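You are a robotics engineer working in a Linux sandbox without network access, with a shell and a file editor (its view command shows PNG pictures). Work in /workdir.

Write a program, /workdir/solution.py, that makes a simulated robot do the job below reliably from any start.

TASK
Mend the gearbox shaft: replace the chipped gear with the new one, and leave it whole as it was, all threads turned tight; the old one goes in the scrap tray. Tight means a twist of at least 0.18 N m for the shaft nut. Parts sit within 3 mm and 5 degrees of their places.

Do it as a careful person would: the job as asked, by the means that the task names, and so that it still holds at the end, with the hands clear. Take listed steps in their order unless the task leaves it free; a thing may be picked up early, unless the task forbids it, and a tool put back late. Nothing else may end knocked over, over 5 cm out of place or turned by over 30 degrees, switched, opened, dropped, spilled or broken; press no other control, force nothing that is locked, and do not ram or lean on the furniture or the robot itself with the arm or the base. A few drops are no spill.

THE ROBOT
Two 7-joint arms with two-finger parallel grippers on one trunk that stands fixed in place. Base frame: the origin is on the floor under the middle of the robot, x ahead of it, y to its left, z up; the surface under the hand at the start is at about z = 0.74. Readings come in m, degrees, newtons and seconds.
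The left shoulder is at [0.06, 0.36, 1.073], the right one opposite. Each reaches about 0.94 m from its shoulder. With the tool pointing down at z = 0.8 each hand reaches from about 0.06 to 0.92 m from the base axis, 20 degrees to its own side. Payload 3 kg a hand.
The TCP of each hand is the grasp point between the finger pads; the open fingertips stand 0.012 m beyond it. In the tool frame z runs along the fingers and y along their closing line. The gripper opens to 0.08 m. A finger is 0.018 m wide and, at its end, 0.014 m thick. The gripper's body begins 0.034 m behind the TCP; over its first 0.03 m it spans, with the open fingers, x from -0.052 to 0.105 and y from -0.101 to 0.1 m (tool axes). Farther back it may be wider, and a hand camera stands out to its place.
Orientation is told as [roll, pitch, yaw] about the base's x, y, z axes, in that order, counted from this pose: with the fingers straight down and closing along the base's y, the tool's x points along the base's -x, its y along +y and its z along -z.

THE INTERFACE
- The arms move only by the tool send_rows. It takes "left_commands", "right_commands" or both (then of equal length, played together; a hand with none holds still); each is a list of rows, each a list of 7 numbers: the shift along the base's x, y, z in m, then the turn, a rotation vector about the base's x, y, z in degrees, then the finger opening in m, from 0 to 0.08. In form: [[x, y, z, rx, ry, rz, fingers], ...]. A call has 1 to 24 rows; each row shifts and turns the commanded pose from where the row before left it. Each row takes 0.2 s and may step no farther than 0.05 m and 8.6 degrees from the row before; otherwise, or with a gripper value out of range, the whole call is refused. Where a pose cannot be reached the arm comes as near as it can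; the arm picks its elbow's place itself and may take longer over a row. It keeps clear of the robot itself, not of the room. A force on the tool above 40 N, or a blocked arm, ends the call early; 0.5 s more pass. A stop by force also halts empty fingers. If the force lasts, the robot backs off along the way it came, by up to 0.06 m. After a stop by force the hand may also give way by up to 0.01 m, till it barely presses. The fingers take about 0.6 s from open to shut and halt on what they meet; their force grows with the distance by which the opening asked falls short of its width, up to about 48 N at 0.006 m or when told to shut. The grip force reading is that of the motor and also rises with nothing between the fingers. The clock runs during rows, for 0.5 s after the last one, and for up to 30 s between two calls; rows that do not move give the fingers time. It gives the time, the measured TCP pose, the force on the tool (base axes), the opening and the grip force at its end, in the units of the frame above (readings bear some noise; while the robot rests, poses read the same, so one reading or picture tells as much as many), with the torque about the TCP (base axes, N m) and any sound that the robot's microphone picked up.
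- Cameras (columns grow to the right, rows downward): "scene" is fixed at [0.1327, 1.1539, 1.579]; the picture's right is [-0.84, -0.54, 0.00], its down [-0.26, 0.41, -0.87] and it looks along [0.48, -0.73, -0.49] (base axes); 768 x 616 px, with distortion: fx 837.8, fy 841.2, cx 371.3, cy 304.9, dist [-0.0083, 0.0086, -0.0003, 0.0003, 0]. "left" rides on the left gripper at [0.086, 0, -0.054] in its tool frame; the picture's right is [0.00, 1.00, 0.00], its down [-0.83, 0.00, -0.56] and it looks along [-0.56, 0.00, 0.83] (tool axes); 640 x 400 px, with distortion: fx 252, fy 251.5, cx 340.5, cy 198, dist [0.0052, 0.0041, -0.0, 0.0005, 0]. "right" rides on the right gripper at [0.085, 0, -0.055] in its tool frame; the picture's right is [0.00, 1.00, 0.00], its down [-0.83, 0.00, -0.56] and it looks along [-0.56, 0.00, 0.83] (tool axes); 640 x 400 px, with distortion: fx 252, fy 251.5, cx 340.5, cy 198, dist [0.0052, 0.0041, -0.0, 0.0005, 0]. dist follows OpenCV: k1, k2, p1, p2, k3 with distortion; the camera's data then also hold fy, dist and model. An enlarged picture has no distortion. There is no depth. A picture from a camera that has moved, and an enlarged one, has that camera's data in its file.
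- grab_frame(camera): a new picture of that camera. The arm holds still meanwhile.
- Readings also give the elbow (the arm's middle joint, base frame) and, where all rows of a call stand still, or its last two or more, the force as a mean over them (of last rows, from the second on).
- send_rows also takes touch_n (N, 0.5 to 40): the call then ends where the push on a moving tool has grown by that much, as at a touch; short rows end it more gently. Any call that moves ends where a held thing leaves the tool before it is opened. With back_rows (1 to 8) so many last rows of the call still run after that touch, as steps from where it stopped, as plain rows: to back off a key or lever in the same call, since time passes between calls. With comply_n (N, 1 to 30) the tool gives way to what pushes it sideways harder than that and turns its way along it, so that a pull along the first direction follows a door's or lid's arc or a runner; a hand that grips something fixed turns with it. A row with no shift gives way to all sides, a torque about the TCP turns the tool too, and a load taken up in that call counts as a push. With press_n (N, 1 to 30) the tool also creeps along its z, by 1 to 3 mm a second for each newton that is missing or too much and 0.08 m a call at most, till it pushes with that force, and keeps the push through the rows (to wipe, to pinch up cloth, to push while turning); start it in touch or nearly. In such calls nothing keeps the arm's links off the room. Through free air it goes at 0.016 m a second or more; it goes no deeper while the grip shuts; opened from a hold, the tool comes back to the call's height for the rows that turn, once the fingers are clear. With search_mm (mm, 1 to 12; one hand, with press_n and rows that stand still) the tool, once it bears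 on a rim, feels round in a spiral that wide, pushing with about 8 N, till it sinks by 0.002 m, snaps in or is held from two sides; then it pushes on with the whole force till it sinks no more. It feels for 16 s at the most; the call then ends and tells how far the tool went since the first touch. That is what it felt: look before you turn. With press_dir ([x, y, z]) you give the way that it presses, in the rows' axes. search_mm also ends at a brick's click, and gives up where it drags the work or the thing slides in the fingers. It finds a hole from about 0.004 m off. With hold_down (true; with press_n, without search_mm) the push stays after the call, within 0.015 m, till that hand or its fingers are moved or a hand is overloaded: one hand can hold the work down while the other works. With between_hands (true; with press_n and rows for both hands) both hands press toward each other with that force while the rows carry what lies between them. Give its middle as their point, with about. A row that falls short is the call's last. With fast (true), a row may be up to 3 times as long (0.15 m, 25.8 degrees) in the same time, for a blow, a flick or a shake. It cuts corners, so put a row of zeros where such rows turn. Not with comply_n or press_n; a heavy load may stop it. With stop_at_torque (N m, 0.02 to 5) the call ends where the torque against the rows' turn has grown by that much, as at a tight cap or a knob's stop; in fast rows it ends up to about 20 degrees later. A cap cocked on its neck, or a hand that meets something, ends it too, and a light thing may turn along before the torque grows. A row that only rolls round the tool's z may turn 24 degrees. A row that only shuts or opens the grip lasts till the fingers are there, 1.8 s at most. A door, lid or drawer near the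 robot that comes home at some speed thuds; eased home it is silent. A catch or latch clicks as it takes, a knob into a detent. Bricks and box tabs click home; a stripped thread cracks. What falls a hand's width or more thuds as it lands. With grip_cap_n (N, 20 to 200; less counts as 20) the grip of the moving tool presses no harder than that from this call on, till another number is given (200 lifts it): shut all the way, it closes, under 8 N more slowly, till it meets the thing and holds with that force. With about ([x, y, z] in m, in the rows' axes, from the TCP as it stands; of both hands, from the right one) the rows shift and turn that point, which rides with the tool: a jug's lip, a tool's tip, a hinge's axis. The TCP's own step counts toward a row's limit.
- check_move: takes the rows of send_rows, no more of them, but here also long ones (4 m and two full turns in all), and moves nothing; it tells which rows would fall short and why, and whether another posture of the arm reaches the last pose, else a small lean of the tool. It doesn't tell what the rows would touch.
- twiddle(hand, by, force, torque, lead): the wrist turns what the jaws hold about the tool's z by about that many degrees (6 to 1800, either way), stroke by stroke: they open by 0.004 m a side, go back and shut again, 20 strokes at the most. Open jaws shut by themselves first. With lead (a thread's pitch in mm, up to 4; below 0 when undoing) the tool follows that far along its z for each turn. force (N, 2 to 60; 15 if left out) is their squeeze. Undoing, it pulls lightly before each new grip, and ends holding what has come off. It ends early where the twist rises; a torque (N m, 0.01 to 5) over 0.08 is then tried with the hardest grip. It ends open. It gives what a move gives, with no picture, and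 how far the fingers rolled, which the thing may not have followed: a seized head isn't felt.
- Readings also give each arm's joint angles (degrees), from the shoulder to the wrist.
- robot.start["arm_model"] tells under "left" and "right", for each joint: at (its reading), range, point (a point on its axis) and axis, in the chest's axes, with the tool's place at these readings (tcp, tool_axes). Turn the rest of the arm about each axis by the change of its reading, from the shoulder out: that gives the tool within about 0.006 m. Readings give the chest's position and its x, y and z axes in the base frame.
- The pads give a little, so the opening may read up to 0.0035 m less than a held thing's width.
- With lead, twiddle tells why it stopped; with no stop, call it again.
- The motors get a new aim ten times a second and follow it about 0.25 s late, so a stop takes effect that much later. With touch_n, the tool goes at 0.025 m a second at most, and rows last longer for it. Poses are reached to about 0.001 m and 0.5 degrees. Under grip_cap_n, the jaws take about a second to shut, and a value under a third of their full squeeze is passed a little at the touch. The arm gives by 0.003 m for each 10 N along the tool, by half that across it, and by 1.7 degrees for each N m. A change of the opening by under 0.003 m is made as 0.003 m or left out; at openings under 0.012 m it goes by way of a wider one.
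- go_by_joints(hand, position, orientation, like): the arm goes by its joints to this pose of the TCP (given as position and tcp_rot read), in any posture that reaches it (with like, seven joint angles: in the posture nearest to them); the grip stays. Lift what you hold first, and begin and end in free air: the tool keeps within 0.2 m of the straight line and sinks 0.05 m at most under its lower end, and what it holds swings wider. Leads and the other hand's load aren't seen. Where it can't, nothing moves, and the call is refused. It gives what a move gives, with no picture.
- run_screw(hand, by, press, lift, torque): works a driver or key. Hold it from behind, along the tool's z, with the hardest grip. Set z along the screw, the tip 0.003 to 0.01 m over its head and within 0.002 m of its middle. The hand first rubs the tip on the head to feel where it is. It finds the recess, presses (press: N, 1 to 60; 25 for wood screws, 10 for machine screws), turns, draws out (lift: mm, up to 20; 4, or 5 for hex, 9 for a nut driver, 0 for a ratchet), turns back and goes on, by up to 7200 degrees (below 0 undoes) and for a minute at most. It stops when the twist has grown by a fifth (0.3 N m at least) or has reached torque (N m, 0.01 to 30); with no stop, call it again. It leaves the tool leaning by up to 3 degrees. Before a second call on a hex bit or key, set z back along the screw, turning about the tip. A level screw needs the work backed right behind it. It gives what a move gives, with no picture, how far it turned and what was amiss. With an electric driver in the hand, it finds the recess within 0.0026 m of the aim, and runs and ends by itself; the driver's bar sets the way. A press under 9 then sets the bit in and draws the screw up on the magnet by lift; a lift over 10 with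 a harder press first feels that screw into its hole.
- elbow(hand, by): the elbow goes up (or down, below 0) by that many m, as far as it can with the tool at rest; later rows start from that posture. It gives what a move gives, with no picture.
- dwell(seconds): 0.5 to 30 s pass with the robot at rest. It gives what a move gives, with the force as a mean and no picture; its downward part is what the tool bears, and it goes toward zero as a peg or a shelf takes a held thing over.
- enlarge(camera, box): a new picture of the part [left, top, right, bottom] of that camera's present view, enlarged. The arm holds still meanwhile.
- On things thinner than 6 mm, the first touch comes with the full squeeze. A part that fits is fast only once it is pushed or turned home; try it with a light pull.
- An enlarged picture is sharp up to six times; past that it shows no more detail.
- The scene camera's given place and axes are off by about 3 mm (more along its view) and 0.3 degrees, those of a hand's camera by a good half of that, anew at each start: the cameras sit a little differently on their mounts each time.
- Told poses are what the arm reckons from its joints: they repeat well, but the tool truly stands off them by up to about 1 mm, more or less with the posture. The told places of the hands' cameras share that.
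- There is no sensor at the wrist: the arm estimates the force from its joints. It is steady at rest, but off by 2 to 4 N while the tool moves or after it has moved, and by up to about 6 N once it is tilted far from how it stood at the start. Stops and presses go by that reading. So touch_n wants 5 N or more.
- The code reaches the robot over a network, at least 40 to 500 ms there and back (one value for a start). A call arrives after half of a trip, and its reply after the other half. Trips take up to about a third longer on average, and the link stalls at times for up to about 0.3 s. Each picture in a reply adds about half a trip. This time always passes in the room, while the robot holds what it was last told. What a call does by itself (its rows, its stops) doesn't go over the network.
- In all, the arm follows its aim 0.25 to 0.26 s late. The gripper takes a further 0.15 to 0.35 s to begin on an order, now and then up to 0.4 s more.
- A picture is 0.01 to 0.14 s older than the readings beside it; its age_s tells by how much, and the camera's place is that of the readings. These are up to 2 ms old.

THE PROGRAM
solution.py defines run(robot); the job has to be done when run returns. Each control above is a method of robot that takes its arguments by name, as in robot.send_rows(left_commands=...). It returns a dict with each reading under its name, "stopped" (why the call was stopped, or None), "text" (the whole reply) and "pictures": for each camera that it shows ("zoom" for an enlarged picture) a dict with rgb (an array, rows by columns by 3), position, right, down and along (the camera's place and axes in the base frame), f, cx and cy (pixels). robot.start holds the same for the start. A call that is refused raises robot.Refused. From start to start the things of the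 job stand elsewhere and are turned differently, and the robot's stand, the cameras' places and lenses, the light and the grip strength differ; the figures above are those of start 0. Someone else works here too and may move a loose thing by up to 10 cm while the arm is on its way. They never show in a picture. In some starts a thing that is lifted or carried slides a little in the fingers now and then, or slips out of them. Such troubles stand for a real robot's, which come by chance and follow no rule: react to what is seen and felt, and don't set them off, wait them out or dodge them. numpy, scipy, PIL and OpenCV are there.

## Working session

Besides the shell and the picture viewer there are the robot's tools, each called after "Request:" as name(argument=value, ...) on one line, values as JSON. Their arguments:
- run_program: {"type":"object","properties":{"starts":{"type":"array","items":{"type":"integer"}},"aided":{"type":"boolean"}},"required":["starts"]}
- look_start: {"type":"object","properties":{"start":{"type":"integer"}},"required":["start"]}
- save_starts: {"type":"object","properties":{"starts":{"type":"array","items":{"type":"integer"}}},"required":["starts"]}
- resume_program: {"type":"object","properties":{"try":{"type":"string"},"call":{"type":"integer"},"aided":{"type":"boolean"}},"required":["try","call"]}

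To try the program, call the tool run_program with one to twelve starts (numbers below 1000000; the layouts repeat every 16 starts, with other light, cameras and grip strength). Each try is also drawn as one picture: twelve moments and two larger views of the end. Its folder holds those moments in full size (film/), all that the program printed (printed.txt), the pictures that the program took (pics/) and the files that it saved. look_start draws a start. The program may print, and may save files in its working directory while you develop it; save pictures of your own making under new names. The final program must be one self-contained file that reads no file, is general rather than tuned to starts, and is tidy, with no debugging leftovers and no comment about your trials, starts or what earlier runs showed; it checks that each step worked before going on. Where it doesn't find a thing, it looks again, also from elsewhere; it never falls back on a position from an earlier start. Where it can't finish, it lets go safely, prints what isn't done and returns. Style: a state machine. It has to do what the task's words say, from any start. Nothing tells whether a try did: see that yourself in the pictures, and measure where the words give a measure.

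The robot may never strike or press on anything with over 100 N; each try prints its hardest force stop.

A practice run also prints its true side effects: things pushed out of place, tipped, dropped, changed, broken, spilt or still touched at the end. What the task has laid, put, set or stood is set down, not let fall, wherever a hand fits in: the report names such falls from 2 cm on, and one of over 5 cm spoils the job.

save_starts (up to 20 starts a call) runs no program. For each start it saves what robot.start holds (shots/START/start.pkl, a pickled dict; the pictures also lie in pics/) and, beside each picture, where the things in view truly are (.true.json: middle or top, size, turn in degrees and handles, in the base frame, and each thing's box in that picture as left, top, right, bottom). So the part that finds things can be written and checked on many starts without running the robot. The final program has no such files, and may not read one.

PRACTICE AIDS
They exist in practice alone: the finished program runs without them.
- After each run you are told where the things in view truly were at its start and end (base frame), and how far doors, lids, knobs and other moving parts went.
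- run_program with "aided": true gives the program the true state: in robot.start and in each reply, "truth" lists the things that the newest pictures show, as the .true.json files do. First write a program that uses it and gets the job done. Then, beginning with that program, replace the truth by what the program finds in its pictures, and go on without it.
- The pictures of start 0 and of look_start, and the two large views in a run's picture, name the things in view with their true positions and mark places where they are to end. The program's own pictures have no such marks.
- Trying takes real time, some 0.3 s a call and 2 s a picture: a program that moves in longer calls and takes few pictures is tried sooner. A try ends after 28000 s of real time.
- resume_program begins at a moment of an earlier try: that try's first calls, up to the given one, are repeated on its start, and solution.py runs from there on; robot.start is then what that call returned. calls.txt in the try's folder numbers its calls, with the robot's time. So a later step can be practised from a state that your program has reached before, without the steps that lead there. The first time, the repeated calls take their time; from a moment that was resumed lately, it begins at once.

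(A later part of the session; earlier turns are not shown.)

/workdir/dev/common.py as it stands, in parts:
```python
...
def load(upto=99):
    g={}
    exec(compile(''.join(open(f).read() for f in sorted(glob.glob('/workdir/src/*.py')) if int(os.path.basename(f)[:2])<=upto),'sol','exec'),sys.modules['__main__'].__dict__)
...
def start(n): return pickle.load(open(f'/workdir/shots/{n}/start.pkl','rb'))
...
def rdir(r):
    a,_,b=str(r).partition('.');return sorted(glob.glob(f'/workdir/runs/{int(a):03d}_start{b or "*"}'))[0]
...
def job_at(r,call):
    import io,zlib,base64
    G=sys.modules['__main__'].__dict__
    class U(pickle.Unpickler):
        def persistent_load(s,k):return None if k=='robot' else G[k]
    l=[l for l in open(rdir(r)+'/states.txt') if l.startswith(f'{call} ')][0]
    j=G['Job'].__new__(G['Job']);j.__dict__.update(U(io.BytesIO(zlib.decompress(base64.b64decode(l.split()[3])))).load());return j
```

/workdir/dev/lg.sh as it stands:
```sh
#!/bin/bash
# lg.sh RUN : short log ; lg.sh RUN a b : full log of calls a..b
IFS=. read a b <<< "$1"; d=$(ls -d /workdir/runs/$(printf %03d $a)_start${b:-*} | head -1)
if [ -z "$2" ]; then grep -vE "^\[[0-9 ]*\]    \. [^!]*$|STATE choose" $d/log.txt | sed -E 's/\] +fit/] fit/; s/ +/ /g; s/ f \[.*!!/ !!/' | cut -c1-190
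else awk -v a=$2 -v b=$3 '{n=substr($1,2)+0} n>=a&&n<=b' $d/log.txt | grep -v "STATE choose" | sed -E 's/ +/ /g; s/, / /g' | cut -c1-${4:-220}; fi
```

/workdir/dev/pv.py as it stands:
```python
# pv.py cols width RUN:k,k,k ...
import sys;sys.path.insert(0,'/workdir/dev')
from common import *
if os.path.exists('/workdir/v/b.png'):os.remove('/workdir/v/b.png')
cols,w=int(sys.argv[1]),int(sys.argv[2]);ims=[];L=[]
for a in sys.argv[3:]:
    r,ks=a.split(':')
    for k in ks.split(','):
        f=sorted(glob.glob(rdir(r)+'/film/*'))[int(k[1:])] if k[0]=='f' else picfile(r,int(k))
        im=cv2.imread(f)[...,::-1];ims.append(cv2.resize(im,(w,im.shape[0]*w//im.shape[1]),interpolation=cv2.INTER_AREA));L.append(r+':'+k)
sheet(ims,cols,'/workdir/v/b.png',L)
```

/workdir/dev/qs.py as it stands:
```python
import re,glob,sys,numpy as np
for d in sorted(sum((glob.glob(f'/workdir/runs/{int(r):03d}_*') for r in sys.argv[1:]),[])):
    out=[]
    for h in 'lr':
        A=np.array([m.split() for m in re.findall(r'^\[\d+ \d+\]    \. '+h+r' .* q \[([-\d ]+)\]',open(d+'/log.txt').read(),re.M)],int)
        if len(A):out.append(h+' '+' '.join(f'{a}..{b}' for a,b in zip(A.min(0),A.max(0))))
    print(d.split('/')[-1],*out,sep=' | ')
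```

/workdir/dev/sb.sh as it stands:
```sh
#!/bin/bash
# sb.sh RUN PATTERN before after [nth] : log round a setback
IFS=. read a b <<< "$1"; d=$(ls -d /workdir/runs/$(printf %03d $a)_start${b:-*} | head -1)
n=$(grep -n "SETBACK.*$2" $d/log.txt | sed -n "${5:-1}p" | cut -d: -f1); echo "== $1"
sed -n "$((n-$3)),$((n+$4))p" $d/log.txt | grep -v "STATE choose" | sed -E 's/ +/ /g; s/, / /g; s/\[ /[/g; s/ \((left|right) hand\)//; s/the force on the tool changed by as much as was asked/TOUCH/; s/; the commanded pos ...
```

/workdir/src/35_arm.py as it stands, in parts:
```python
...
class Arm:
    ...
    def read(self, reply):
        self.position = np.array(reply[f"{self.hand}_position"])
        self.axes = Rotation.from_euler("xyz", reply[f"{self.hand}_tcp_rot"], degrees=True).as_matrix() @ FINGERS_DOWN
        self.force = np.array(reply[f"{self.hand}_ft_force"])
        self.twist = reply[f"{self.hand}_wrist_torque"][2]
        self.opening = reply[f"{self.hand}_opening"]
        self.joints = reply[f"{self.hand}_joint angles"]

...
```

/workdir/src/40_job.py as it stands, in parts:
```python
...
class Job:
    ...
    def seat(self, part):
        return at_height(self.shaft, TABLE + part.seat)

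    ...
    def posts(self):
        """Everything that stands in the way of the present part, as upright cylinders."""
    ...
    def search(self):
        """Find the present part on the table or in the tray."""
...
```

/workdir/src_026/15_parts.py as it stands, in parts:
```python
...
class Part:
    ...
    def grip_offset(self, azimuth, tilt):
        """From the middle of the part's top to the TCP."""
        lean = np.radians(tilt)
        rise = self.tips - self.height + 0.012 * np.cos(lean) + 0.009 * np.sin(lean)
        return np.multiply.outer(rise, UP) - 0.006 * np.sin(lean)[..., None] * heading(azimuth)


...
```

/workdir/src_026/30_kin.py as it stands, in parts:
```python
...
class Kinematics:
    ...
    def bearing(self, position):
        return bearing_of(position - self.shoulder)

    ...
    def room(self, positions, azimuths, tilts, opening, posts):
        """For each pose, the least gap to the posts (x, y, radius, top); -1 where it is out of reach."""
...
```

```bash
cd /workdir && dev/sb.sh 29.12 "could not rise" 16 8; python dev/qs.py 29; grep -c SETBACK runs/029_*/log.txt; grep -h SETBACK runs/029_*/log.txt
```

```text
== 29.12
[119 247] . l 1 d [0. 0. 0.] 0.0 p [0.7652 0.1716 0.9401] f [1.6 -2.6 1.1] tz 0.41 o 0.0734 0.1 q [46 53 -53 80 -115 -30 -32]
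[120 252] . l 18 d [0. 0. -85.3] 0.0 p [0.7654 0.1709 0.8557] f [0.7 -2.4 -0.2] tz 0.35 o 0.0734 0.0 q [37 52 -37 85 -110 -17 -45]
[121 252] . l 1 d [0.6 0.4 -1. ] 0.0 p [0.7653 0.1718 0.8547] f [0.8 -3.6 -0.8] tz 0.49 o 0.0734 0.1 q [36 52 -36 85 -110 -17 -46]
[122 254] . l 1 d [0. 0. 0.] 0.0 p [0.7653 0.1717 0.8547] f [0.5 -2.7 -0.4] tz 0.47 o 0.0519 43.1 q [36 52 -36 85 -109 -17 -46]
[123 259] . l 18 d [0. 0. 85.3] 0.0 p [0.7661 0.1718 0.939 ] f [0.3 -1.5 -3.4] tz 0.35 o 0.0519 42.9 q [46 53 -53 79 -114 -30 -32]
[123 259] STATE park small gear
[124 263] . l 13 d [75.1 257.6 -148.1] 20.0 p [0.8405 0.4297 0.7905] f [1.5 -2.4 -0.8] tz 0.43 o 0.0519 43.6 q [16 81 -57 48 -107 -31 -18]
[125 263] fit #22 small gear [0.8449 0.4312 0.7959] moved [0.5 0.5 0.2] yaw 0.0 lean 0.0 sup 0.87/0.73 ERR [-0.1 2.2 -0.1] yaw -70.0 tilt 0
[126 266] . l 11 d [0. 0. -41.2] 0.0 p [0.8409 0.4289 0.7574] f [2.4 -2.5 -1.5] tz 0.35 o 0.0519 43.0 q [13 88 -61 38 -107 -32 -11] !! stopped in row 11: TOUCH
[127 268] . l 2 d [0. 0. -6.6] 0.0 p [0.8413 0.429 0.7572] f [1.9 -2.3 0.9] tz 0.27 o 0.0519 42.6 q [13 88 -60 39 -106 -32 -12] !! stopped in row 2: TOUCH
[128 269] . l 2 d [0. 0. 0.] 0.0 p [0.8404 0.4293 0.7572] f [1.6 -2.5 1.4] tz 0.26 o 0.0728 0.1 q [14 87 -59 42 -107 -31 -14]
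[129 271] . l 6 d [0. 0. 182.8] 0.0 p [0.841 0.4295 0.8841] f [-0.1 -2.4 -2.0] tz 0.4 o 0.0728 0.1 q [6 68 -26 41 -161 -33 8] !! left hand out of reach approached as far as the arm can: row 5 (row 5: joint 5 6 at its end (1 is at the shoulder); short
[129 271] STATE pull_off spacer
[130 272] . l 2 d [-0. 0. 55.9] 0.0 p [0.8398 0.429 0.8953] f [0.9 -3.1 -1.0] tz 0.39 o 0.0728 0.0 q [7 66 -26 42 -160 -34 8] !! left hand out of reach approached as far as the arm can: row 1 (row 1: joint 5 6 at its end (1 is at the shoulder); short
[130 272] SETBACK the hand could not rise
[130 272] STATE recover spacer
[131 274] . l 2 d [0. 0. 0.] 0.0 p [0.8397 0.4294 0.8952] f [0.8 -2.9 -0.9] tz 0.38 o 0.0519 0.1 q [7 66 -26 42 -160 -34 8]
[132 275] . l 5 d [-0. 0. 44.7] 0.0 p [0.8385 0.4293 0.906 ] f [1.1 -3.3 -0.9] tz 0.36 o 0.0519 0.1 q [7 64 -26 45 -160 -33 7] !! left hand out of reach approached as far as the arm can: row 2 (row 2: joint 5 6 at its end (1 is at the shoulder); shor
[133 276] . l 1 d [0. 0. 34.] 0.0 p [0.8386 0.4294 0.9097] f [0.5 -2.6 -1.4] tz 0.38 o 0.0519 0.0 q [7 64 -26 44 -160 -33 7] !! left hand out of reach approached as far as the arm can: row 1 (row 1: joint 5 6 at its end (1 is at the shoulder); short 
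[133 276] SETBACK the hand could not rise
[133 276] STATE recover spacer
[134 277] . l 2 d [0. 0. 0.] 0.0 p [0.8387 0.4294 0.9099] f [0.5 -2.6 -1.4] tz 0.39 o 0.0519 0.2 q [7 64 -26 44 -160 -33 7]
[135 278] . l 4 d [0. 0. 30.3] 0.0 p [0.8373 0.4298 0.9189] f [0.2 -2.3 -0.2] tz 0.35 o 0.0519 0.0 q [7 63 -26 45 -160 -34 7] !! left hand out of reach approached as far as the arm can: row 2 (row 2: joint 5 6 at its end (1 is at the shoulder); short
029_start10 | l -20..53 8..63 -50..33 71..127 -134..16 -33..70 -165..68 | r -6..17 1..76 -1..19 43..111 -22..0 20..76 -195..-105
029_start11 | l -48..62 9..78 -54..35 44..123 -145..14 -33..70 -166..70 | r -6..22 -4..76 -4..20 41..121 -21..1 20..76 -196..-106
029_start12 | l -34..58 9..88 -61..32 38..121 -162..16 -34..70 -162..68 | r -16..14 13..77 11..30 42..110 -30..-3 22..76 -193..-100
029_start15 | l -24..37 13..74 -51..28 52..119 -144..20 -33..70 -163..70 | r -3..29 -4..73 -8..15 47..114 -19..2 20..74 -196..-95
029_start3 | l -23..46 9..82 -53..28 37..121 -163..21 -33..70 -169..66 | r -17..19 13..78 10..27 42..110 -29..-2 21..77 -193..-99
029_start5 | l -32..42 13..83 -51..30 38..121 -143..15 -33..71 -165..68 | r 2..27 -10..75 -12..12 43..128 -17..3 20..75 -197..-104
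029_start6 | l -41..39 9..64 -50..37 76..124 -143..19 -33..70 -164..66 | r -15..12 8..75 7..24 46..117 -27..-2 21..80 -193..-112
029_start7 | l -33..54 9..66 -48..32 76..123 -142..15 -34..70 -164..69 | r -5..22 2..75 -4..19 44..111 -22..1 20..75 -196..-98
029_start8 | l -33..34 13..75 -27..29 46..121 -142..16 -32..74 -166..68 | r -12..20 8..77 3..22 41..110 -26..-1 21..76 -194..-100
029_start9 | l -8..-3 13..14 -4..-2 97..115 -15..0 19..70 -158..-135 | r -24..62 -7..79 -50..29 39..125 -94..16 -33..75 -193..80
runs/029_start10/log.txt:4
runs/029_start11/log.txt:1
runs/029_start12/log.txt:3
runs/029_start15/log.txt:0
runs/029_start3/log.txt:2
runs/029_start5/log.txt:1
runs/029_start6/log.txt:1
runs/029_start7/log.txt:1
runs/029_start8/log.txt:1
runs/029_start9/log.txt:0
[78 142] SETBACK the shaft nut is not in the fingers
[92 172] SETBACK the ball bearing is not in the fingers
[149 293] SETBACK the chipped gear is not where it was
[253 478] SETBACK the shaft nut is not where it was
[154 321] SETBACK the chipped gear is not where it was
[130 272] SETBACK the hand could not rise
[133 276] SETBACK the hand could not rise
[136 279] SETBACK the hand could not rise
[147 315] SETBACK the chipped gear is not where it was
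[280 574] SETBACK the ball bearing is not in the fingers
[263 535] SETBACK the shaft nut is not in the fingers
[200 446] SETBACK the spacer is not in the fingers
[225 440] SETBACK the synchro hub is not in the fingers
[246 478] SETBACK the shaft nut is not where it was
```

```bash
cd /workdir && python - <<'E'
import sys;sys.path.insert(0,'dev')
from common import *
s=start(0)
for h in ('left','right'):
    m=s['arm_model'][h]
    for k,v in m.items(): print(h,k,np.array(v).round(3).tolist())
E
cat dev/model.py
```

```text
left at [4.0, -35.31, 3.79, 140.85, 2.29, 74.4, 6.46]
left range [[-164.0, 164.0], [-99.0, 99.0], [-164.0, 164.0], [6.0, 174.0], [-164.0, 164.0], [-33.0, 179.0], [-209.0, 119.0]]
left point [[0.06, 0.36, 0.0], [0.06, 0.36, 0.0], [-0.122, 0.373, 0.258], [-0.056, 0.363, 0.305], [0.334, 0.315, 0.282], [0.334, 0.315, 0.282], [0.421, 0.305, 0.175]]
left axis [[0.0, 0.0, -1.0], [0.07, 0.998, 0.0], [0.577, -0.04, -0.816], [0.123, 0.992, 0.038], [-0.957, 0.109, 0.269], [0.113, 0.994, -0.0], [-0.0, 0.0, 1.0]]
import numpy as np, pickle, cv2, json
from scipy.spatial.transform import Rotation
UP=np.array([0,0,1.])
DOWNWARD=np.diag([-1.,1,-1])
def turn(axis,deg): return Rotation.from_rotvec(np.multiply.outer(np.radians(deg),np.asarray(axis,float))).as_matrix()
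def unit(v): return v/np.linalg.norm(v)
def attitude(az,tilt,roll=0): return turn(UP,az)@turn([0,1,0],-tilt)@turn(UP,180+roll)@DOWNWARD
class Kin:
    def __init__(s,st,h):
        m=st['arm_model'][h]; c=np.array(st['chest position'])
        s.at=np.array(m['at']); s.lo,s.hi=np.array(m['range']).T; s.pt=np.array(m['point'])+c; s.ax=np.array(m['axis']); s.ax/=np.linalg.norm(s.ax,axis=1)[:,None]
        s.tcp=np.array(m['tcp'])+c; s.R=np.array(m['tool_axes']).T
        s.side=1 if h=='left' else -1
        w=s.pt[5]; inner=-s.side*s.ax[5]; back=s.ax[4]*np.sign(s.ax[4]@(s.pt[3]-w)); z=s.R[:,2]
        B=[(3,s.pt[3],.1)]
        B+=[(4,w+inner*a+back*b,r) for a,b,r in [(.05,0,.056),(.08,0,.053),(.085,.05,.04),(.08,.1,.036),(.06,.15,.04),(.02,.2,.06),(0,.26,.06)]]
        j7=s.tcp-.207*z
        B+=[(5,w,.055),(5,(w+j7)/2,.055),(5,j7+.012*z,.052),(5,j7-.035*z,.052)]
        T=[((0,0,-.125),.046),((0,0,-.155),.046),((0,.07,-.125),.024),((0,-.07,-.125),.024)]
        T+=[((0,y,-.053),.0195) for y in np.linspace(-.085,.085,11)]+[((0,y,-.08),.025) for y in np.linspace(-.08,.08,7)]
        T+=[((x,y,-.04),.006) for x in(-.012,.012) for y in np.linspace(-.096,.096,9)]
        T+=[((.093,0,-.064),.021),((.06,0,-.078),.012),((-.039,0,-.066),.019),((-.039,0,-.085),.019)]
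        B+=[(6,s.tcp+s.R@np.array(p),r) for p,r in T]
        s.link=np.array([b[0] for b in B]);s.c=np.array([b[1] for b in B]);s.r=np.array([b[2] for b in B])
    def frames(s,q):
        n=len(q);R=np.tile(np.eye(3),(n,1,1));t=np.zeros((n,3));Rs=[];ts=[]
        for i in range(7):
            r=turn(s.ax[i],q[:,i]-s.at[i]);t=t+np.einsum('nij,nj->ni',R,s.pt[i]-r@s.pt[i]);R=R@r;Rs.append(R);ts.append(t)
        return np.stack(Rs,1),np.stack(ts,1)
    def balls(s,q):
        R,t=s.frames(q);return np.einsum('nkij,kj->nki',R[:,s.link],s.c)+t[:,s.link]
    def ik(s,p,Rt,q,it=60,margin=3):
        q=q.astype(float).copy();lo=s.lo+margin;hi=s.hi-margin;lo[3]=max(lo[3],36)
        free=np.ones_like(q)
        for k in range(it+1):
            R,t=s.frames(q);tcp=R[:,6]@s.tcp+t[:,6];Rc=R[:,6]@s.R
            e=np.c_[p-tcp,.2*Rotation.from_matrix(Rt@Rc.transpose(0,2,1)).as_rotvec()]
            if k==it:break
            A=np.einsum('nkij,kj->nki',R,s.ax);P=np.einsum('nkij,kj->nki',R,s.pt)+t
            J=np.concatenate([np.cross(A,tcp[:,None]-P),.2*A],2)
            for _ in range(2):
                d=np.degrees(J@np.linalg.solve(J.transpose(0,2,1)@J+1e-4*np.eye(6),e[...,None]))[...,0]
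                J=J*~(((q<=lo)&(d<0))|((q>=hi)&(d>0)))[...,None]
            q=np.clip(q+d*np.minimum(1,15/(np.abs(d).max(1,keepdims=True)+1e-9)),lo,hi)
        return q,np.linalg.norm(e,axis=1)
    def clear(s,q,posts,table=.74):
        b=s.balls(q);d=(b[...,2]-s.r-table).min(1)
        for x,y,r,top in posts:
            d=np.minimum(d,(np.hypot(np.maximum(np.hypot(b[...,0]-x,b[...,1]-y)-r,0),np.maximum(b[...,2]-top,0))-s.r).min(1))
        return d
if __name__=='__main__':
    ims=[]
    for n in [4,10,12,13]:
        st=pickle.load(open(f'shots/{n}/start.pkl','rb'));c=st['pictures']['scene'];im=c['rgb'][...,::-1].copy()
        for h,col in(('left',(0,0,255)),('right',(0,255,0))):
            k=Kin(st,h);b=k.balls(k.at[None])[0];d=b-c['position'];z=d@c['along']
            for u,v,r,zz in zip(c['cx']+c['f']*(d@c['right'])/z,c['cy']+c['f']*(d@c['down'])/z,k.r*c['f']/z,z):
                if zz>.1:cv2.circle(im,(int(u),int(v)),int(r),col,1)
        ims.append(im)
    cv2.imwrite('v/a.png',np.vstack([np.hstack(ims[:2]),np.hstack(ims[2:])]))Traceback (most recent call last):
  File "<stdin>", line 6, in <module>
numpy._core._exceptions._UFuncOutputCastingError: Cannot cast ufunc 'multiply' output from dtype('float64') to dtype('bool') with casting rule 'same_kind'
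```

```bash
cd /workdir && for r in 12 7; do echo == $r; awk '/STATE/&&!/choose/{print; next} /    \. l/{print}' runs/029_start$r/log.txt | sed -E 's/ +/ /g; s/ f \[.* q / q /; s/ d \[.*\] [-0-9.]+ p / /; s/!!.*//' | awk '{n=substr($1,2)+0} n>=92&&n<=135' | cut -c1-100 | awk '{k=$0; sub(/^[^q]*q/,"",k); if (k!=p) print; p=k}' | head -48; done
```

```text
== 12
[92 191] . l 6 [0.6344 0.3854 0.94 ] q [ -34 16 32 121 -12 46 -162]
[92 191] STATE pull_off ball bearing
[93 193] . l 8 [0.7696 0.171 0.94 ] q [ -7 45 32 77 -25 64 -157]
[95 197] . l 11 [0.7695 0.1706 0.8883] q [ -7 49 30 78 -26 59 -156]
[97 202] . l 11 [0.7696 0.1704 0.8939] q [ 1 46 19 78 -16 58 -92]
[98 205] . l 11 [0.7694 0.1704 0.9107] q [ -7 47 31 78 -25 61 -157]
[99 207] . l 6 [0.7689 0.1708 0.9397] q [ -7 45 31 77 -24 64 -157]
[99 207] STATE park ball bearing
[100 210] . l 11 [0.7389 0.3699 0.7913] q [ -21 48 23 94 -26 43 -155]
[102 214] . l 11 [0.7397 0.3699 0.756 ] q [ -20 52 22 92 -27 41 -154] 
[103 216] . l 2 [0.7392 0.3699 0.7559] q [ -20 52 22 92 -27 41 -154]
[104 217] . l 6 [0.7395 0.3703 0.9401] q [ -25 34 29 94 -19 57 -158]
[104 217] STATE pull_off synchro hub
[105 220] . l 7 [0.7475 0.1727 0.9397] q [ 10 30 -1 108 -73 3 -103]
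[107 221] . l 1 [0.7655 0.1711 0.9393] q [ 8 32 2 105 -68 4 -109]
[108 222] . l 1 [0.7656 0.1713 0.9395] q [ 8 32 2 105 -69 4 -108]
[109 226] . l 14 [0.7654 0.1712 0.8761] q [ 16 40 -9 98 -84 -1 -89]
[110 226] . l 1 [0.7664 0.1711 0.8748] q [ 16 40 -9 98 -83 -1 -89]
[112 232] . l 14 [0.7663 0.1715 0.9389] q [ 8 32 2 104 -69 4 -109]
[112 232] STATE park synchro hub
[113 236] . l 15 [0.7364 0.4745 0.7917] q [ -12 45 -2 96 -132 4 -43]
[115 240] . l 11 [0.7369 0.4737 0.7577] q [ -15 50 2 94 -136 7 -41] 
[116 242] . l 2 [0.7369 0.4736 0.7577] q [ -15 50 2 94 -136 7 -41]
[117 244] . l 6 [0.7368 0.4733 0.9406] q [ 26 42 -52 98 -105 -23 -50]
[117 244] STATE pull_off small gear
[118 246] . l 9 [0.7651 0.1714 0.9401] q [ 46 53 -53 79 -115 -30 -31]
[119 247] . l 1 [0.7652 0.1716 0.9401] q [ 46 53 -53 80 -115 -30 -32]
[120 252] . l 18 [0.7654 0.1709 0.8557] q [ 37 52 -37 85 -110 -17 -45]
[121 252] . l 1 [0.7653 0.1718 0.8547] q [ 36 52 -36 85 -110 -17 -46]
[122 254] . l 1 [0.7653 0.1717 0.8547] q [ 36 52 -36 85 -109 -17 -46]
[123 259] . l 18 [0.7661 0.1718 0.939 ] q [ 46 53 -53 79 -114 -30 -32]
[123 259] STATE park small gear
[124 263] . l 13 [0.8405 0.4297 0.7905] q [ 16 81 -57 48 -107 -31 -18]
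[126 266] . l 11 [0.8409 0.4289 0.7574] q [ 13 88 -61 38 -107 -32 -11] 
[127 268] . l 2 [0.8413 0.429 0.7572] q [ 13 88 -60 39 -106 -32 -12] 
[128 269] . l 2 [0.8404 0.4293 0.7572] q [ 14 87 -59 42 -107 -31 -14]
[129 271] . l 6 [0.841 0.4295 0.8841] q [ 6 68 -26 41 -161 -33 8] 
[129 271] STATE pull_off spacer
[130 272] . l 2 [0.8398 0.429 0.8953] q [ 7 66 -26 42 -160 -34 8] 
[130 272] STATE recover spacer
[131 274] . l 2 [0.8397 0.4294 0.8952] q [ 7 66 -26 42 -160 -34 8]
[132 275] . l 5 [0.8385 0.4293 0.906 ] q [ 7 64 -26 45 -160 -33 7] 
[133 276] . l 1 [0.8386 0.4294 0.9097] q [ 7 64 -26 44 -160 -33 7] 
[133 276] STATE recover spacer
[134 277] . l 2 [0.8387 0.4294 0.9099] q [ 7 64 -26 44 -160 -33 7]
[135 278] . l 4 [0.8373 0.4298 0.9189] q [ 7 63 -26 45 -160 -34 7] 
== 7
[92 178] . l 2 [0.7702 0.4459 0.7554] q [ -22 57 19 82 -23 45 -158]
[93 180] . l 6 [0.7693 0.4463 0.9404] q [ -26 40 24 84 -18 60 -160]
[93 180] STATE pull_off ball bearing
[94 183] . l 8 [0.7687 0.169 0.94 ] q [ -6 45 30 77 -23 64 -158]
[96 186] . l 11 [0.7693 0.1693 0.8883] q [ -6 49 29 78 -25 60 -158]
[99 192] . l 11 [0.77 0.1704 0.8951] q [ 2 46 17 78 -14 59 -93]
[100 195] . l 11 [0.7706 0.1706 0.9098] q [ -6 47 29 78 -24 61 -158]
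[101 196] . l 6 [0.7703 0.1708 0.9398] q [ -6 45 30 76 -23 64 -159]
[101 196] STATE park ball bearing
[102 200] . l 12 [0.6507 0.386 0.7918] q [ -26 36 22 116 -25 32 -153]
[104 203] . l 11 [0.6509 0.3858 0.7563] q [ -24 41 20 115 -28 29 -152] 
[105 205] . l 2 [0.6502 0.3852 0.7561] q [ -24 41 20 115 -28 29 -152]
[106 207] . l 6 [0.6503 0.3854 0.9399] q [ -33 19 32 117 -14 47 -161]
[106 207] STATE pull_off synchro hub
[107 209] . l 7 [0.7476 0.1719 0.9401] q [ 10 30 -1 107 -74 3 -102]
[109 210] . l 1 [0.7658 0.1702 0.9397] q [ 7 32 2 104 -69 4 -108]
[110 211] . l 1 [0.7658 0.1701 0.9399] q [ 8 32 2 104 -69 4 -108]
[111 214] . l 14 [0.7658 0.1703 0.8758] q [ 17 40 -10 98 -84 -2 -88]
[112 215] . l 1 [0.7656 0.1702 0.8747] q [ 17 41 -10 98 -84 -2 -88]
[114 220] . l 14 [0.7656 0.1696 0.9389] q [ 8 32 1 104 -69 4 -108]
[114 220] STATE park synchro hub
[115 225] . l 18 [0.7965 0.5479 0.792 ] q [ -3 57 -23 85 -78 -9 -83]
[117 229] . l 11 [0.7967 0.5478 0.7575] q [ 3 66 -33 80 -76 -14 -75] 
[118 230] . l 2 [0.7962 0.5484 0.7576] q [ 3 66 -34 80 -76 -15 -75] 
[119 231] . l 2 [0.7962 0.5482 0.7576] q [ 3 66 -34 80 -76 -15 -75]
[120 233] . l 6 [0.7958 0.5482 0.9383] q [ -23 36 4 99 -62 7 -116]
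[120 233] STATE pull_off small gear
[121 236] . l 11 [0.7657 0.1699 0.9393] q [ 2 33 9 104 -74 7 -106]
[122 237] . l 1 [0.7659 0.1698 0.9395] q [ 2 33 10 104 -73 7 -107]
[123 241] . l 18 [0.7663 0.1695 0.8552] q [ 8 43 1 96 -94 3 -83]
[125 243] . l 1 [0.7658 0.1707 0.8548] q [ 8 43 0 96 -94 3 -83]
[126 248] . l 18 [0.7654 0.1702 0.9386] q [ 2 33 9 104 -73 7 -107]
[126 248] STATE park small gear
[127 252] . l 17 [0.6907 0.519 0.791 ] q [ -23 41 6 105 -138 10 -40]
[129 256] . l 11 [0.6916 0.5192 0.7567] q [ -25 45 8 103 -142 13 -38] 
[130 257] . l 2 [0.6911 0.5189 0.7566] q [ -25 45 8 103 -142 13 -37] 
[131 258] . l 2 [0.6911 0.5189 0.7567] q [ -25 45 8 103 -142 13 -38]
[132 260] . l 6 [0.691 0.5194 0.9408] q [ -2 24 -21 115 -95 -4 -78]
[132 260] STATE pull_off spacer
[133 263] . l 11 [0.7666 0.1702 0.9402] q [ 6 32 4 104 -69 5 -108]
[134 264] . l 1 [0.7665 0.1705 0.9405] q [ 6 32 4 104 -69 4 -108]
[135 268] . l 20 [0.7661 0.1701 0.8398] q [ 17 45 -10 93 -98 -2 -74]
```

```bash
cd /workdir && python - <<'E'
import sys;sys.path.insert(0,'dev')
from common import *
load()
import subprocess
for r in ['29.12','29.9','26.14','29.3']:
    try:
        l=[l.split()[:3] for l in open(rdir(r)+'/states.txt') if ' pull_off chipped' in l][0]
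    except Exception as e: print(r,e); continue
    j=job_at(r,l[0]);a=j.main
    for tilt in (39,42,45):
        sw=np.arange(0,71,10.);az=a.model.bearing(j.shaft)+a.side*sw;t=np.full(len(sw),float(tilt))
        print(r,tilt,(a.model.room(j.seat(j.old)+j.old.grip_offset(az,t),az,t,.08,j.posts())*1000).round(1))
E
ls runs | tr '\n' ' '
```

```text
29.12 39 [5.6 5.6 5.6 5.6 5.6 5.6 5.6 5.6]
29.12 42 [6.4 6.4 6.4 6.4 6.4 6.4 6.4 6.4]
29.12 45 [7.6 7.6 7.6 7.6 7.6 7.6 7.6 7.6]
29.9 39 [5.6 5.6 5.6 5.6 5.6 5.6 5.6 5.6]
29.9 42 [6.4 6.4 6.4 6.4 6.4 6.4 6.4 6.4]
29.9 45 [7.6 7.6 7.6 7.6 7.6 7.6 7.6 7.6]
26.14 39 [5.6 5.6 5.6 5.6 5.6 5.6 5.6 5.6]
26.14 42 [6.4 6.4 6.4 6.4 6.4 6.4 6.4 6.4]
26.14 45 [7.6 7.6 7.6 7.6 7.6 7.6 7.6 7.6]
29.3 39 [5.6 5.6 5.6 5.6 5.6 5.6 5.6 5.6]
29.3 42 [6.4 6.4 6.4 6.4 6.4 6.4 6.4 6.4]
29.3 45 [7.6 7.6 7.6 7.6 7.6 7.6 7.6 7.6]
002_start8 003_start8 004_start8 005_start8 006_start8 007_start8 008_start8 009_start8 010_start8 011_start8 012_start8 013_start8 015_start0 016_start0 017_start0 018_start0 018_start9 019_start0 019_start9 020_start0 020_start14 020_start2 020_start9 021_start0 022_start0 023_start14 024_start14 025_start14 026_start1 026_start11 026_start13 026_start14 026_start15 026_start2 026_start3 026_start4 026_start5 026_start6 026_start7 026_start9 027_start14 028_start9 029_start10 029_start11 029_start12 029_start15 029_start3 029_start5 029_start6 029_start7 029_start8 029_start9 
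```

```bash
cd /workdir && cat > dev/slips.py <<'E'
import re,glob,sys
for d in sorted(sum((glob.glob(f'/workdir/runs/{int(r):03d}_*') for r in sys.argv[1:]),[])):
    try:L=open(d+'/log.txt').read().split('\n')
    except: continue
    for i,l in enumerate(L):
        if 'SETBACK' in l and 'not in the fingers' in l:
            st=[x for x in L[:i] if 'STATE' in x and 'choose' not in x][-1].split('STATE ')[1]
            mv=[x for x in L[:i] if '    . ' in x][-1]
            p=re.search(r'd (\[.*?\]).* p (\[.*?\])',mv);row=re.search(r'row (\d+)',mv);n=re.search(r'\. . (\d+)',mv).group(1)
            nxt=[k for k in range(i,len(L)) if 'STATE' in L[k] and not re.search('choose|recover|search',L[k])]
            fits=[x for x in L[i:nxt[0] if nxt else None] if ' fit ' in x]
            print(d.split('/')[-1],l.split()[0],st,'|',re.sub(' +',' ',p.group(2)),f'row {row and row.group(1)}/{n}','|',len(fits),re.sub(r' +',' ',re.sub(r'moved.*sup','',fits[-1].split('[',2)[2]))[:95] if fits else '', '->',L[nxt[0]].split()[3] if nxt else '')
E
python dev/slips.py 18 19 20 21 22 23 24 25 26 27 28 29
```

```text
018_start0 [96 pull_off ball bearing | [0.7657 0.1708 0.8872] row None/2 | 1 0.7706 0.1701 0.8869] 1.00/1.00 ERR [ 0.6 0.1 -0.1] yaw -90.0 tilt 0 -> pull_off
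018_start0 [156 pull_off spacer | [0.7663 0.1705 0.839 ] row None/2 | 1 0.7693 0.1702 0.8267] 0.46/0.00 ERR [ 7.3 -161.8 57.7] yaw -50.0 tilt 0 -> pull_off
018_start0 [165 pull_off spacer | [0.7663 0.1703 0.839 ] row None/2 | 1 0.7691 0.1699 0.8278] 0.45/0.00 ERR [ 7.1 -162.1 58.8] yaw -50.0 tilt 0 -> pull_off
018_start0 [174 pull_off spacer | [0.7666 0.1704 0.8391] row None/2 | 1 0.7695 0.1699 0.8281] 0.45/0.00 ERR [ 7.5 -162.1 59.1] yaw -50.0 tilt 0 -> pull_off
018_start0 [183 pull_off spacer | [0.7668 0.1705 0.8389] row None/2 | 1 0.7694 0.1702 0.8289] 0.45/0.00 ERR [ 7.4 -161.8 59.9] yaw -50.0 tilt 0 -> pull_off
018_start0 [192 pull_off spacer | [0.7672 0.1706 0.839 ] row None/2 | 1 0.769 0.1706 0.8289] 0.46/0.02 ERR [ 7. -161.4 59.9] yaw -50.0 tilt 0 -> pull_off
018_start0 [201 pull_off spacer | [0.7668 0.1704 0.839 ] row None/2 | 1 0.7686 0.1701 0.8297] 0.46/0.02 ERR [ 6.6 -161.9 60.7] yaw -50.0 tilt 0 -> pull_off
018_start0 [210 pull_off spacer | [0.767 0.1704 0.839 ] row None/2 | 1 0.769 0.1702 0.8304] 0.46/0.00 ERR [ 7. -161.8 61.4] yaw -50.0 tilt 0 -> pull_off
018_start0 [219 pull_off spacer | [0.7663 0.1703 0.8391] row None/1 | 1 0.7689 0.1703 0.8264] 0.46/0.00 ERR [ 6.9 -161.7 57.4] yaw -50.0 tilt 0 -> pull_off
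018_start0 [228 pull_off spacer | [0.7662 0.1706 0.8403] row None/1 | 1 0.7691 0.1701 0.8269] 0.46/0.04 ERR [ 7.1 -161.9 57.9] yaw -50.0 tilt 0 -> pull_off
018_start0 [237 pull_off spacer | [0.7666 0.1706 0.839 ] row None/2 | 1 0.7694 0.1701 0.8268] 0.46/0.00 ERR [ 7.4 -161.9 57.8] yaw -50.0 tilt 0 -> pull_off
018_start0 [246 pull_off spacer | [0.7664 0.1705 0.839 ] row None/2 | 1 0.7689 0.1706 0.8278] 0.46/0.00 ERR [ 6.9 -161.4 58.8] yaw -50.0 tilt 0 -> pull_off
018_start0 [255 pull_off spacer | [0.7661 0.1705 0.8391] row None/2 | 1 0.7694 0.17 0.8283] 0.46/0.00 ERR [ 7.4 -162. 59.3] yaw -50.0 tilt 0 -> pull_off
018_start0 [264 pull_off spacer | [0.7669 0.1704 0.839 ] row None/2 | 0  -> give_up
018_start9 [202 pull_off spacer | [ 0.7633 -0.0312 0.8458] row None/1 | 1  0.7699 -0.0293 0.8147] 0.41/0.07 ERR [-0.1 0.7 -0.3] yaw -89.0 tilt 0 -> fetch
018_start9 [231 pull_off small gear | [ 0.7674 -0.0287 0.9229] row None/2 | 1  0.7714 -0.0289 0.9233] 0.37/0.12 ERR [ 1.4 1.1 85.3] yaw -102.0 tilt 0 -> pull_off
018_start9 [240 pull_off small gear | [ 0.7675 -0.029 0.9228] row None/2 | 1  0.7713 -0.029 0.922 ] 0.38/0.16 ERR [ 1.3 1. 84. ] yaw -102.0 tilt 0 -> pull_off
018_start9 [249 pull_off small gear | [ 0.7677 -0.029 0.9219] row None/2 | 1  0.7714 -0.0288 0.9288] 0.34/0.11 ERR [ 1.4 1.2 90.8] yaw -102.0 tilt 0 -> pull_off
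018_start9 [258 pull_off small gear | [ 0.7679 -0.0287 0.9287] row None/2 | 1  0.7713 -0.0288 0.9219] 0.37/0.16 ERR [ 1.3 1.2 83.9] yaw -102.0 tilt 0 -> pull_off
018_start9 [267 pull_off small gear | [ 0.767 -0.0286 0.9212] row None/2 | 1  0.7709 -0.0288 0.9223] 0.37/0.16 ERR [ 0.9 1.2 84.3] yaw -102.0 tilt 0 -> pull_off
018_start9 [276 pull_off small gear | [ 0.7671 -0.0287 0.9214] row None/2 | 1  0.7712 -0.0288 0.9226] 0.37/0.14 ERR [ 1.2 1.2 84.6] yaw -102.0 tilt 0 -> pull_off
018_start9 [285 pull_off small gear | [ 0.767 -0.0284 0.9216] row None/2 | 1  0.7709 -0.0286 0.922 ] 0.37/0.16 ERR [ 0.9 1.4 84. ] yaw -102.0 tilt 0 -> pull_off
018_start9 [294 pull_off small gear | [ 0.7673 -0.0288 0.9221] row None/2 | 1  0.7711 -0.0287 0.9223] 0.37/0.16 ERR [ 1.1 1.3 84.3] yaw -102.0 tilt 0 -> pull_off
018_start9 [303 pull_off small gear | [ 0.7671 -0.0288 0.922 ] row None/2 | 1  0.7712 -0.0288 0.9224] 0.37/0.16 ERR [ 1.2 1.2 84.4] yaw -102.0 tilt 0 -> pull_off
018_start9 [312 pull_off small gear | [ 0.7675 -0.0287 0.921 ] row None/2 | 1  0.771 -0.0286 0.9218] 0.37/0.18 ERR [ 1. 1.4 83.8] yaw -102.0 tilt 0 -> pull_off
018_start9 [321 pull_off small gear | [ 0.767 -0.0286 0.9206] row None/2 | 1  0.7712 -0.0287 0.9223] 0.38/0.16 ERR [ 1.2 1.3 84.3] yaw -102.0 tilt 0 -> pull_off
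018_start9 [330 pull_off small gear | [ 0.7669 -0.0288 0.9211] row None/2 | 0  -> give_up
020_start14 [98 pull_off ball bearing | [0.8157 0.12 0.9255] row 7/10 | 0  -> pull_off
020_start14 [109 pull_off ball bearing | [0.8167 0.1196 0.93 ] row 8/10 | 0  -> pull_off
020_start14 [122 pull_off ball bearing | [0.8159 0.1209 0.9378] row 8/8 | 0  -> pull_off
026_start1 [222 fetch small gear | [0.8271 0.3272 0.8984] row 5/6 | 6 0.8317 0.326 0.7572] 0.80/0.70 ERR [ 0.7 -1. -4.8] yaw -75.0 tilt 0 -> fetch
026_start11 [167 fetch chipped gear | [ 0.6931 -0.0494 0.9399] row 6/6 | 4  0.7623 -0.0287 0.7535] 0.61/0.41  -> fetch
026_start14 [273 screw shaft nut | [0.8198 0.1199 0.9164] row None/1 | 0  -> give_up
026_start2 [242 fetch synchro hub | [0.782 0.5947 0.8673] row 4/6 | 2 0.7765 0.5905 0.7566] 0.81/0.62 ERR [ 0.5 0.5 -1.4] yaw -56.0 tilt 0 -> fetch
026_start3 [95 pull_off ball bearing | [0.7699 0.1705 0.94 ] row 6/6 | 0  -> pull_off
026_start3 [177 fetch chipped gear | [0.6932 0.0382 0.8748] row 4/6 | 2 0.6963 0.0432 0.7613] 0.75/0.61 ERR [ 1.3 0.2 -0.7] yaw -104.0 tilt 0 -> fetch
026_start5 [95 park ball bearing | [0.6358 0.3847 0.8294] row 4/5 | 6 0.6384 0.3842 0.7504] 0.83/0.66 ERR [ 1.4 0.2 -4.6] yaw -60.0 tilt 0 -> pull_off
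029_start10 [78 park shaft nut | [0.7391 0.2644 0.8846] row 10/24 | 2 0.805 0.3146 0.7514] 0.82/0.48  -> pull_off
029_start10 [92 park ball bearing | [0.6549 0.3386 0.8004] row 10/13 | 2 0.6773 0.3033 0.7522] 1.00/1.00  -> pull_off
029_start3 [280 slide_on ball bearing | [0.7074 0.3404 0.8084] row 5/13 | 2 0.6902 0.3617 0.7526] 1.00/1.00 ERR [ 0.2 0.7 -2.4] yaw -71.0 tilt 0 -> fetch
029_start5 [263 slide_on shaft nut | [0.7862 0.3517 0.8486] row 11/24 | 2 0.7833 0.3796 0.7514] 0.66/0.34 ERR [ 2.3 0.6 -1.6] yaw 0.0 tilt 0 -> fetch
029_start6 [200 slide_on spacer | [0.7506 0.2155 0.9343] row 7/10 | 47  0.8506 -0.4423 0.8534] 0.08/0.07 ERR [ 108.6 -704.3 80.4] yaw 13.0 tilt 90 -> give_up
029_start7 [225 slide_on synchro hub | [0.806 0.4802 0.7998] row 5/19 | 2 0.8025 0.5437 0.7557] 0.94/0.88 ERR [ 0.5 0.7 -2.3] yaw -56.0 tilt 0 -> fetch
```

```bash
cd /workdir && dev/lg.sh 26.11 | awk '{n=substr($1,2)+0} n>=150&&n<=200' | head -40; dev/lg.sh 29.6 | awk '{n=substr($1,2)+0} n>=196&&n<=212' | head -16
```

```text
[152 305] STATE scrap chipped gear
[155 310] fit #23 chipped gear [ 0.694 -0.0498 0.8023] moved [-1. 0.1 -1.4] yaw 1.6 sup 0.84/0.70 ERR [ 0. 0.2 -0.7] yaw -107.0 tilt 0
[159 317] STATE fetch chipped gear
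[163 329] fit #24 chipped gear [ 0.692 -0.0488 0.7611] moved [-3. 1.2 -1.2] yaw 1.6 sup 0.67/0.57 ERR [-3. 1.2 -0.9] yaw -107.0 tilt 0
[167 336] . r 6 d [ 0. 0. 181.4] 0.0 p [ 0.6931 -0.0494 0.9399] !! heard: thud stopped in row 6 (right hand): the held thing left the tool; the commanded pose is now the measured one
[167 336] SETBACK the chipped gear is not in the fingers
[167 336] STATE recover chipped gear
[169 338] STATE search chipped gear
[172 346] fit #25 chipped gear [0.6634 0.0638 0.7298] moved [-29.7 113.2 -42.5] yaw 1.6 sup 0.39/0.39 
[173 346] fit #26 chipped gear [0.6659 0.0529 0.7732] moved [-0.6 0.2 0.9] yaw 1.5 sup 0.45/0.12 
[173 346] fit #26 chipped gear [ 0.7622 -0.0289 0.7563] moved [ 69.1 20.5 -16. ] yaw 6.4 sup 0.43/0.21 
[174 346] fit #27 chipped gear [ 0.7623 -0.0287 0.7535] moved [ 2.9 0.9 -18.8] yaw 6.4 sup 0.61/0.41 
[174 346] STATE fetch chipped gear
[174 346] STATE drag chipped gear
[177 354] fit #28 chipped gear [ 0.7611 -0.0288 0.7611] moved [ 0.3 0.4 -1.2] yaw -0.0 sup 0.32/0.20 
[177 354] SETBACK the chipped gear is not where it was
[177 354] STATE recover chipped gear
[179 360] STATE search chipped gear
[181 361] fit #29 chipped gear [0.6577 0.0626 0.728 ] moved [-103.1 91.7 -44.3] yaw 11.2 sup 0.39/0.30 
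[182 361] fit #30 chipped gear [0.6619 0.0584 0.7487] moved [ -6.3 5.2 -23.6] yaw 11.2 sup 0.60/0.20 
[182 361] fit #30 chipped gear [ 0.7602 -0.0289 0.7689] moved [-0.6 0.2 -3.4] yaw 1.6 sup 0.29/0.23 
[183 361] fit #31 chipped gear [ 0.7617 -0.0285 0.7526] moved [ 1.5 0.4 -19.7] yaw 6.4 sup 0.88/0.82 
[183 361] STATE fetch chipped gear
[183 361] STATE drag chipped gear
[186 370] fit #32 chipped gear [ 0.7607 -0.0276 0.762 ] moved [-1. 0.9 -0.3] yaw 11.2 sup 0.40/0.14 
[186 370] SETBACK the chipped gear is not where it was
[186 370] STATE recover chipped gear
[188 375] STATE search chipped gear
[190 377] fit #33 chipped gear [0.6576 0.0628 0.7279] moved [-104.1 91.3 -44.4] yaw 11.2 sup 0.45/0.43 
[191 377] fit #34 chipped gear [0.6661 0.0547 0.7663] moved [-2.2 1.3 -6. ] yaw 8.0 sup 0.54/0.09 
[191 377] fit #34 chipped gear [ 0.7605 -0.0282 0.7719] moved [-1.1 0.3 -0.4] yaw 6.4 sup 0.29/0.23 
[192 377] fit #35 chipped gear [ 0.7616 -0.0286 0.7531] moved [ 1. -0.4 -19.2] yaw 6.4 sup 0.89/0.86 
[192 377] STATE fetch chipped gear
[192 377] STATE drag chipped gear
[195 386] fit #36 chipped gear [ 0.7605 -0.0286 0.7635] moved [-1. -0. 1.2] yaw 11.2 sup 0.38/0.21 
[195 386] SETBACK the chipped gear is not where it was
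[195 386] STATE recover chipped gear
[197 391] STATE search chipped gear
[199 392] fit #37 chipped gear [0.6581 0.0622 0.7292] moved [-103.4 90.8 -43.1] yaw 11.2 sup 0.37/0.27 
[200 392] fit #38 chipped gear [0.6572 0.0624 0.7291] moved [-11.3 9.2 -43.2] yaw 1.6 sup 0.75/0.50 
[199 443] STATE slide_on spacer
[200 446] . l 10 d [ 59.4 -140.6 183.1] -11.0 p [0.7506 0.2155 0.9343] !! heard: thud stopped in row 7 (left hand): the held thing left the tool; the commanded pose is now the measured one
[200 446] SETBACK the spacer is not in the fingers
[200 446] STATE recover spacer
[202 448] STATE search spacer
[204 450] fit #34 spacer [0.7736 0.1404 0.7713] moved [ 23. -75.1 7.3] yaw 0.0 lean 0.0 sup 0.29/0.09 ERR [ 31.6 -121.6 -1.7] yaw 13.0 tilt 90
[205 450] fit #35 spacer [0.7736 0.1393 0.7705] moved [-0.3 0.4 6.5] yaw 0.0 lean 0.0 sup 0.34/0.21 ERR [ 31.6 -122.7 -2.5] yaw 13.0 tilt 90
[205 450] fit #35 spacer [0.8673 0.2486 0.7373] moved [116.7 33.1 -26.7] yaw 0.0 lean 0.0 sup 0.10/0.00 ERR [125.3 -13.4 -35.7] yaw 13.0 tilt 90
[205 450] fit #35 spacer [0.7477 0.1492 0.7669] moved [ -2.9 -66.3 2.9] yaw 0.0 lean 0.0 sup 0.15/0.11 ERR [ 5.7 -112.8 -6.1] yaw 13.0 tilt 90
[207 455] fit #36 spacer [0.7459 0.1665 0.7897] moved [ 85.9 -33.5 25.7] yaw 0.0 lean 0.0 sup 0.11/0.09 ERR [ 3.9 -95.5 16.7] yaw 13.0 tilt 90
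[207 455] fit #36 spacer [0.7408 0.2654 0.7527] moved [ 80.8 65.4 -11.3] yaw 0.0 lean 0.0 sup 0.15/0.09 ERR [ -1.2 3.4 -20.3] yaw 13.0 tilt 90
[207 455] fit #36 spacer [0.7439 0.2495 0.7146] moved [ 83.9 49.5 -49.4] yaw 0.0 lean 0.0 sup 0.12/0.11 ERR [ 1.9 -12.5 -58.4] yaw 13.0 tilt 90
[209 460] fit #37 spacer [0.881 0.2932 0.7627] moved [21. 93.2 -1.3] yaw 0.0 lean 0.0 sup 0.19/0.14 ERR [139. 31.2 -10.3] yaw 13.0 tilt 90
[209 460] fit #37 spacer [0.7733 0.1554 0.7533] moved [-86.7 -44.6 -10.7] yaw 0.0 lean 0.0 sup 0.18/0.12 ERR [ 31.3 -106.6 -19.7] yaw 13.0 tilt 90
[209 460] fit #37 spacer [0.7692 0.1812 0.7741] moved [-90.8 -18.8 10.1] yaw 0.0 lean 0.0 sup 0.15/0.12 ERR [ 27.2 -80.8 1.1] yaw 13.0 tilt 90
[211 466] fit #38 spacer [0.7236 0.4663 0.7587] moved [63.6 66.3 -5.3] yaw 0.0 lean 0.0 sup 0.20/0.18 ERR [-18.4 204.3 -14.3] yaw 13.0 tilt 90
```

```bash
cd /workdir && python dev/pv.py 3 520 26.11:25,31,32 29.6:34,36 26.1:36
```

```text
(no output)
```

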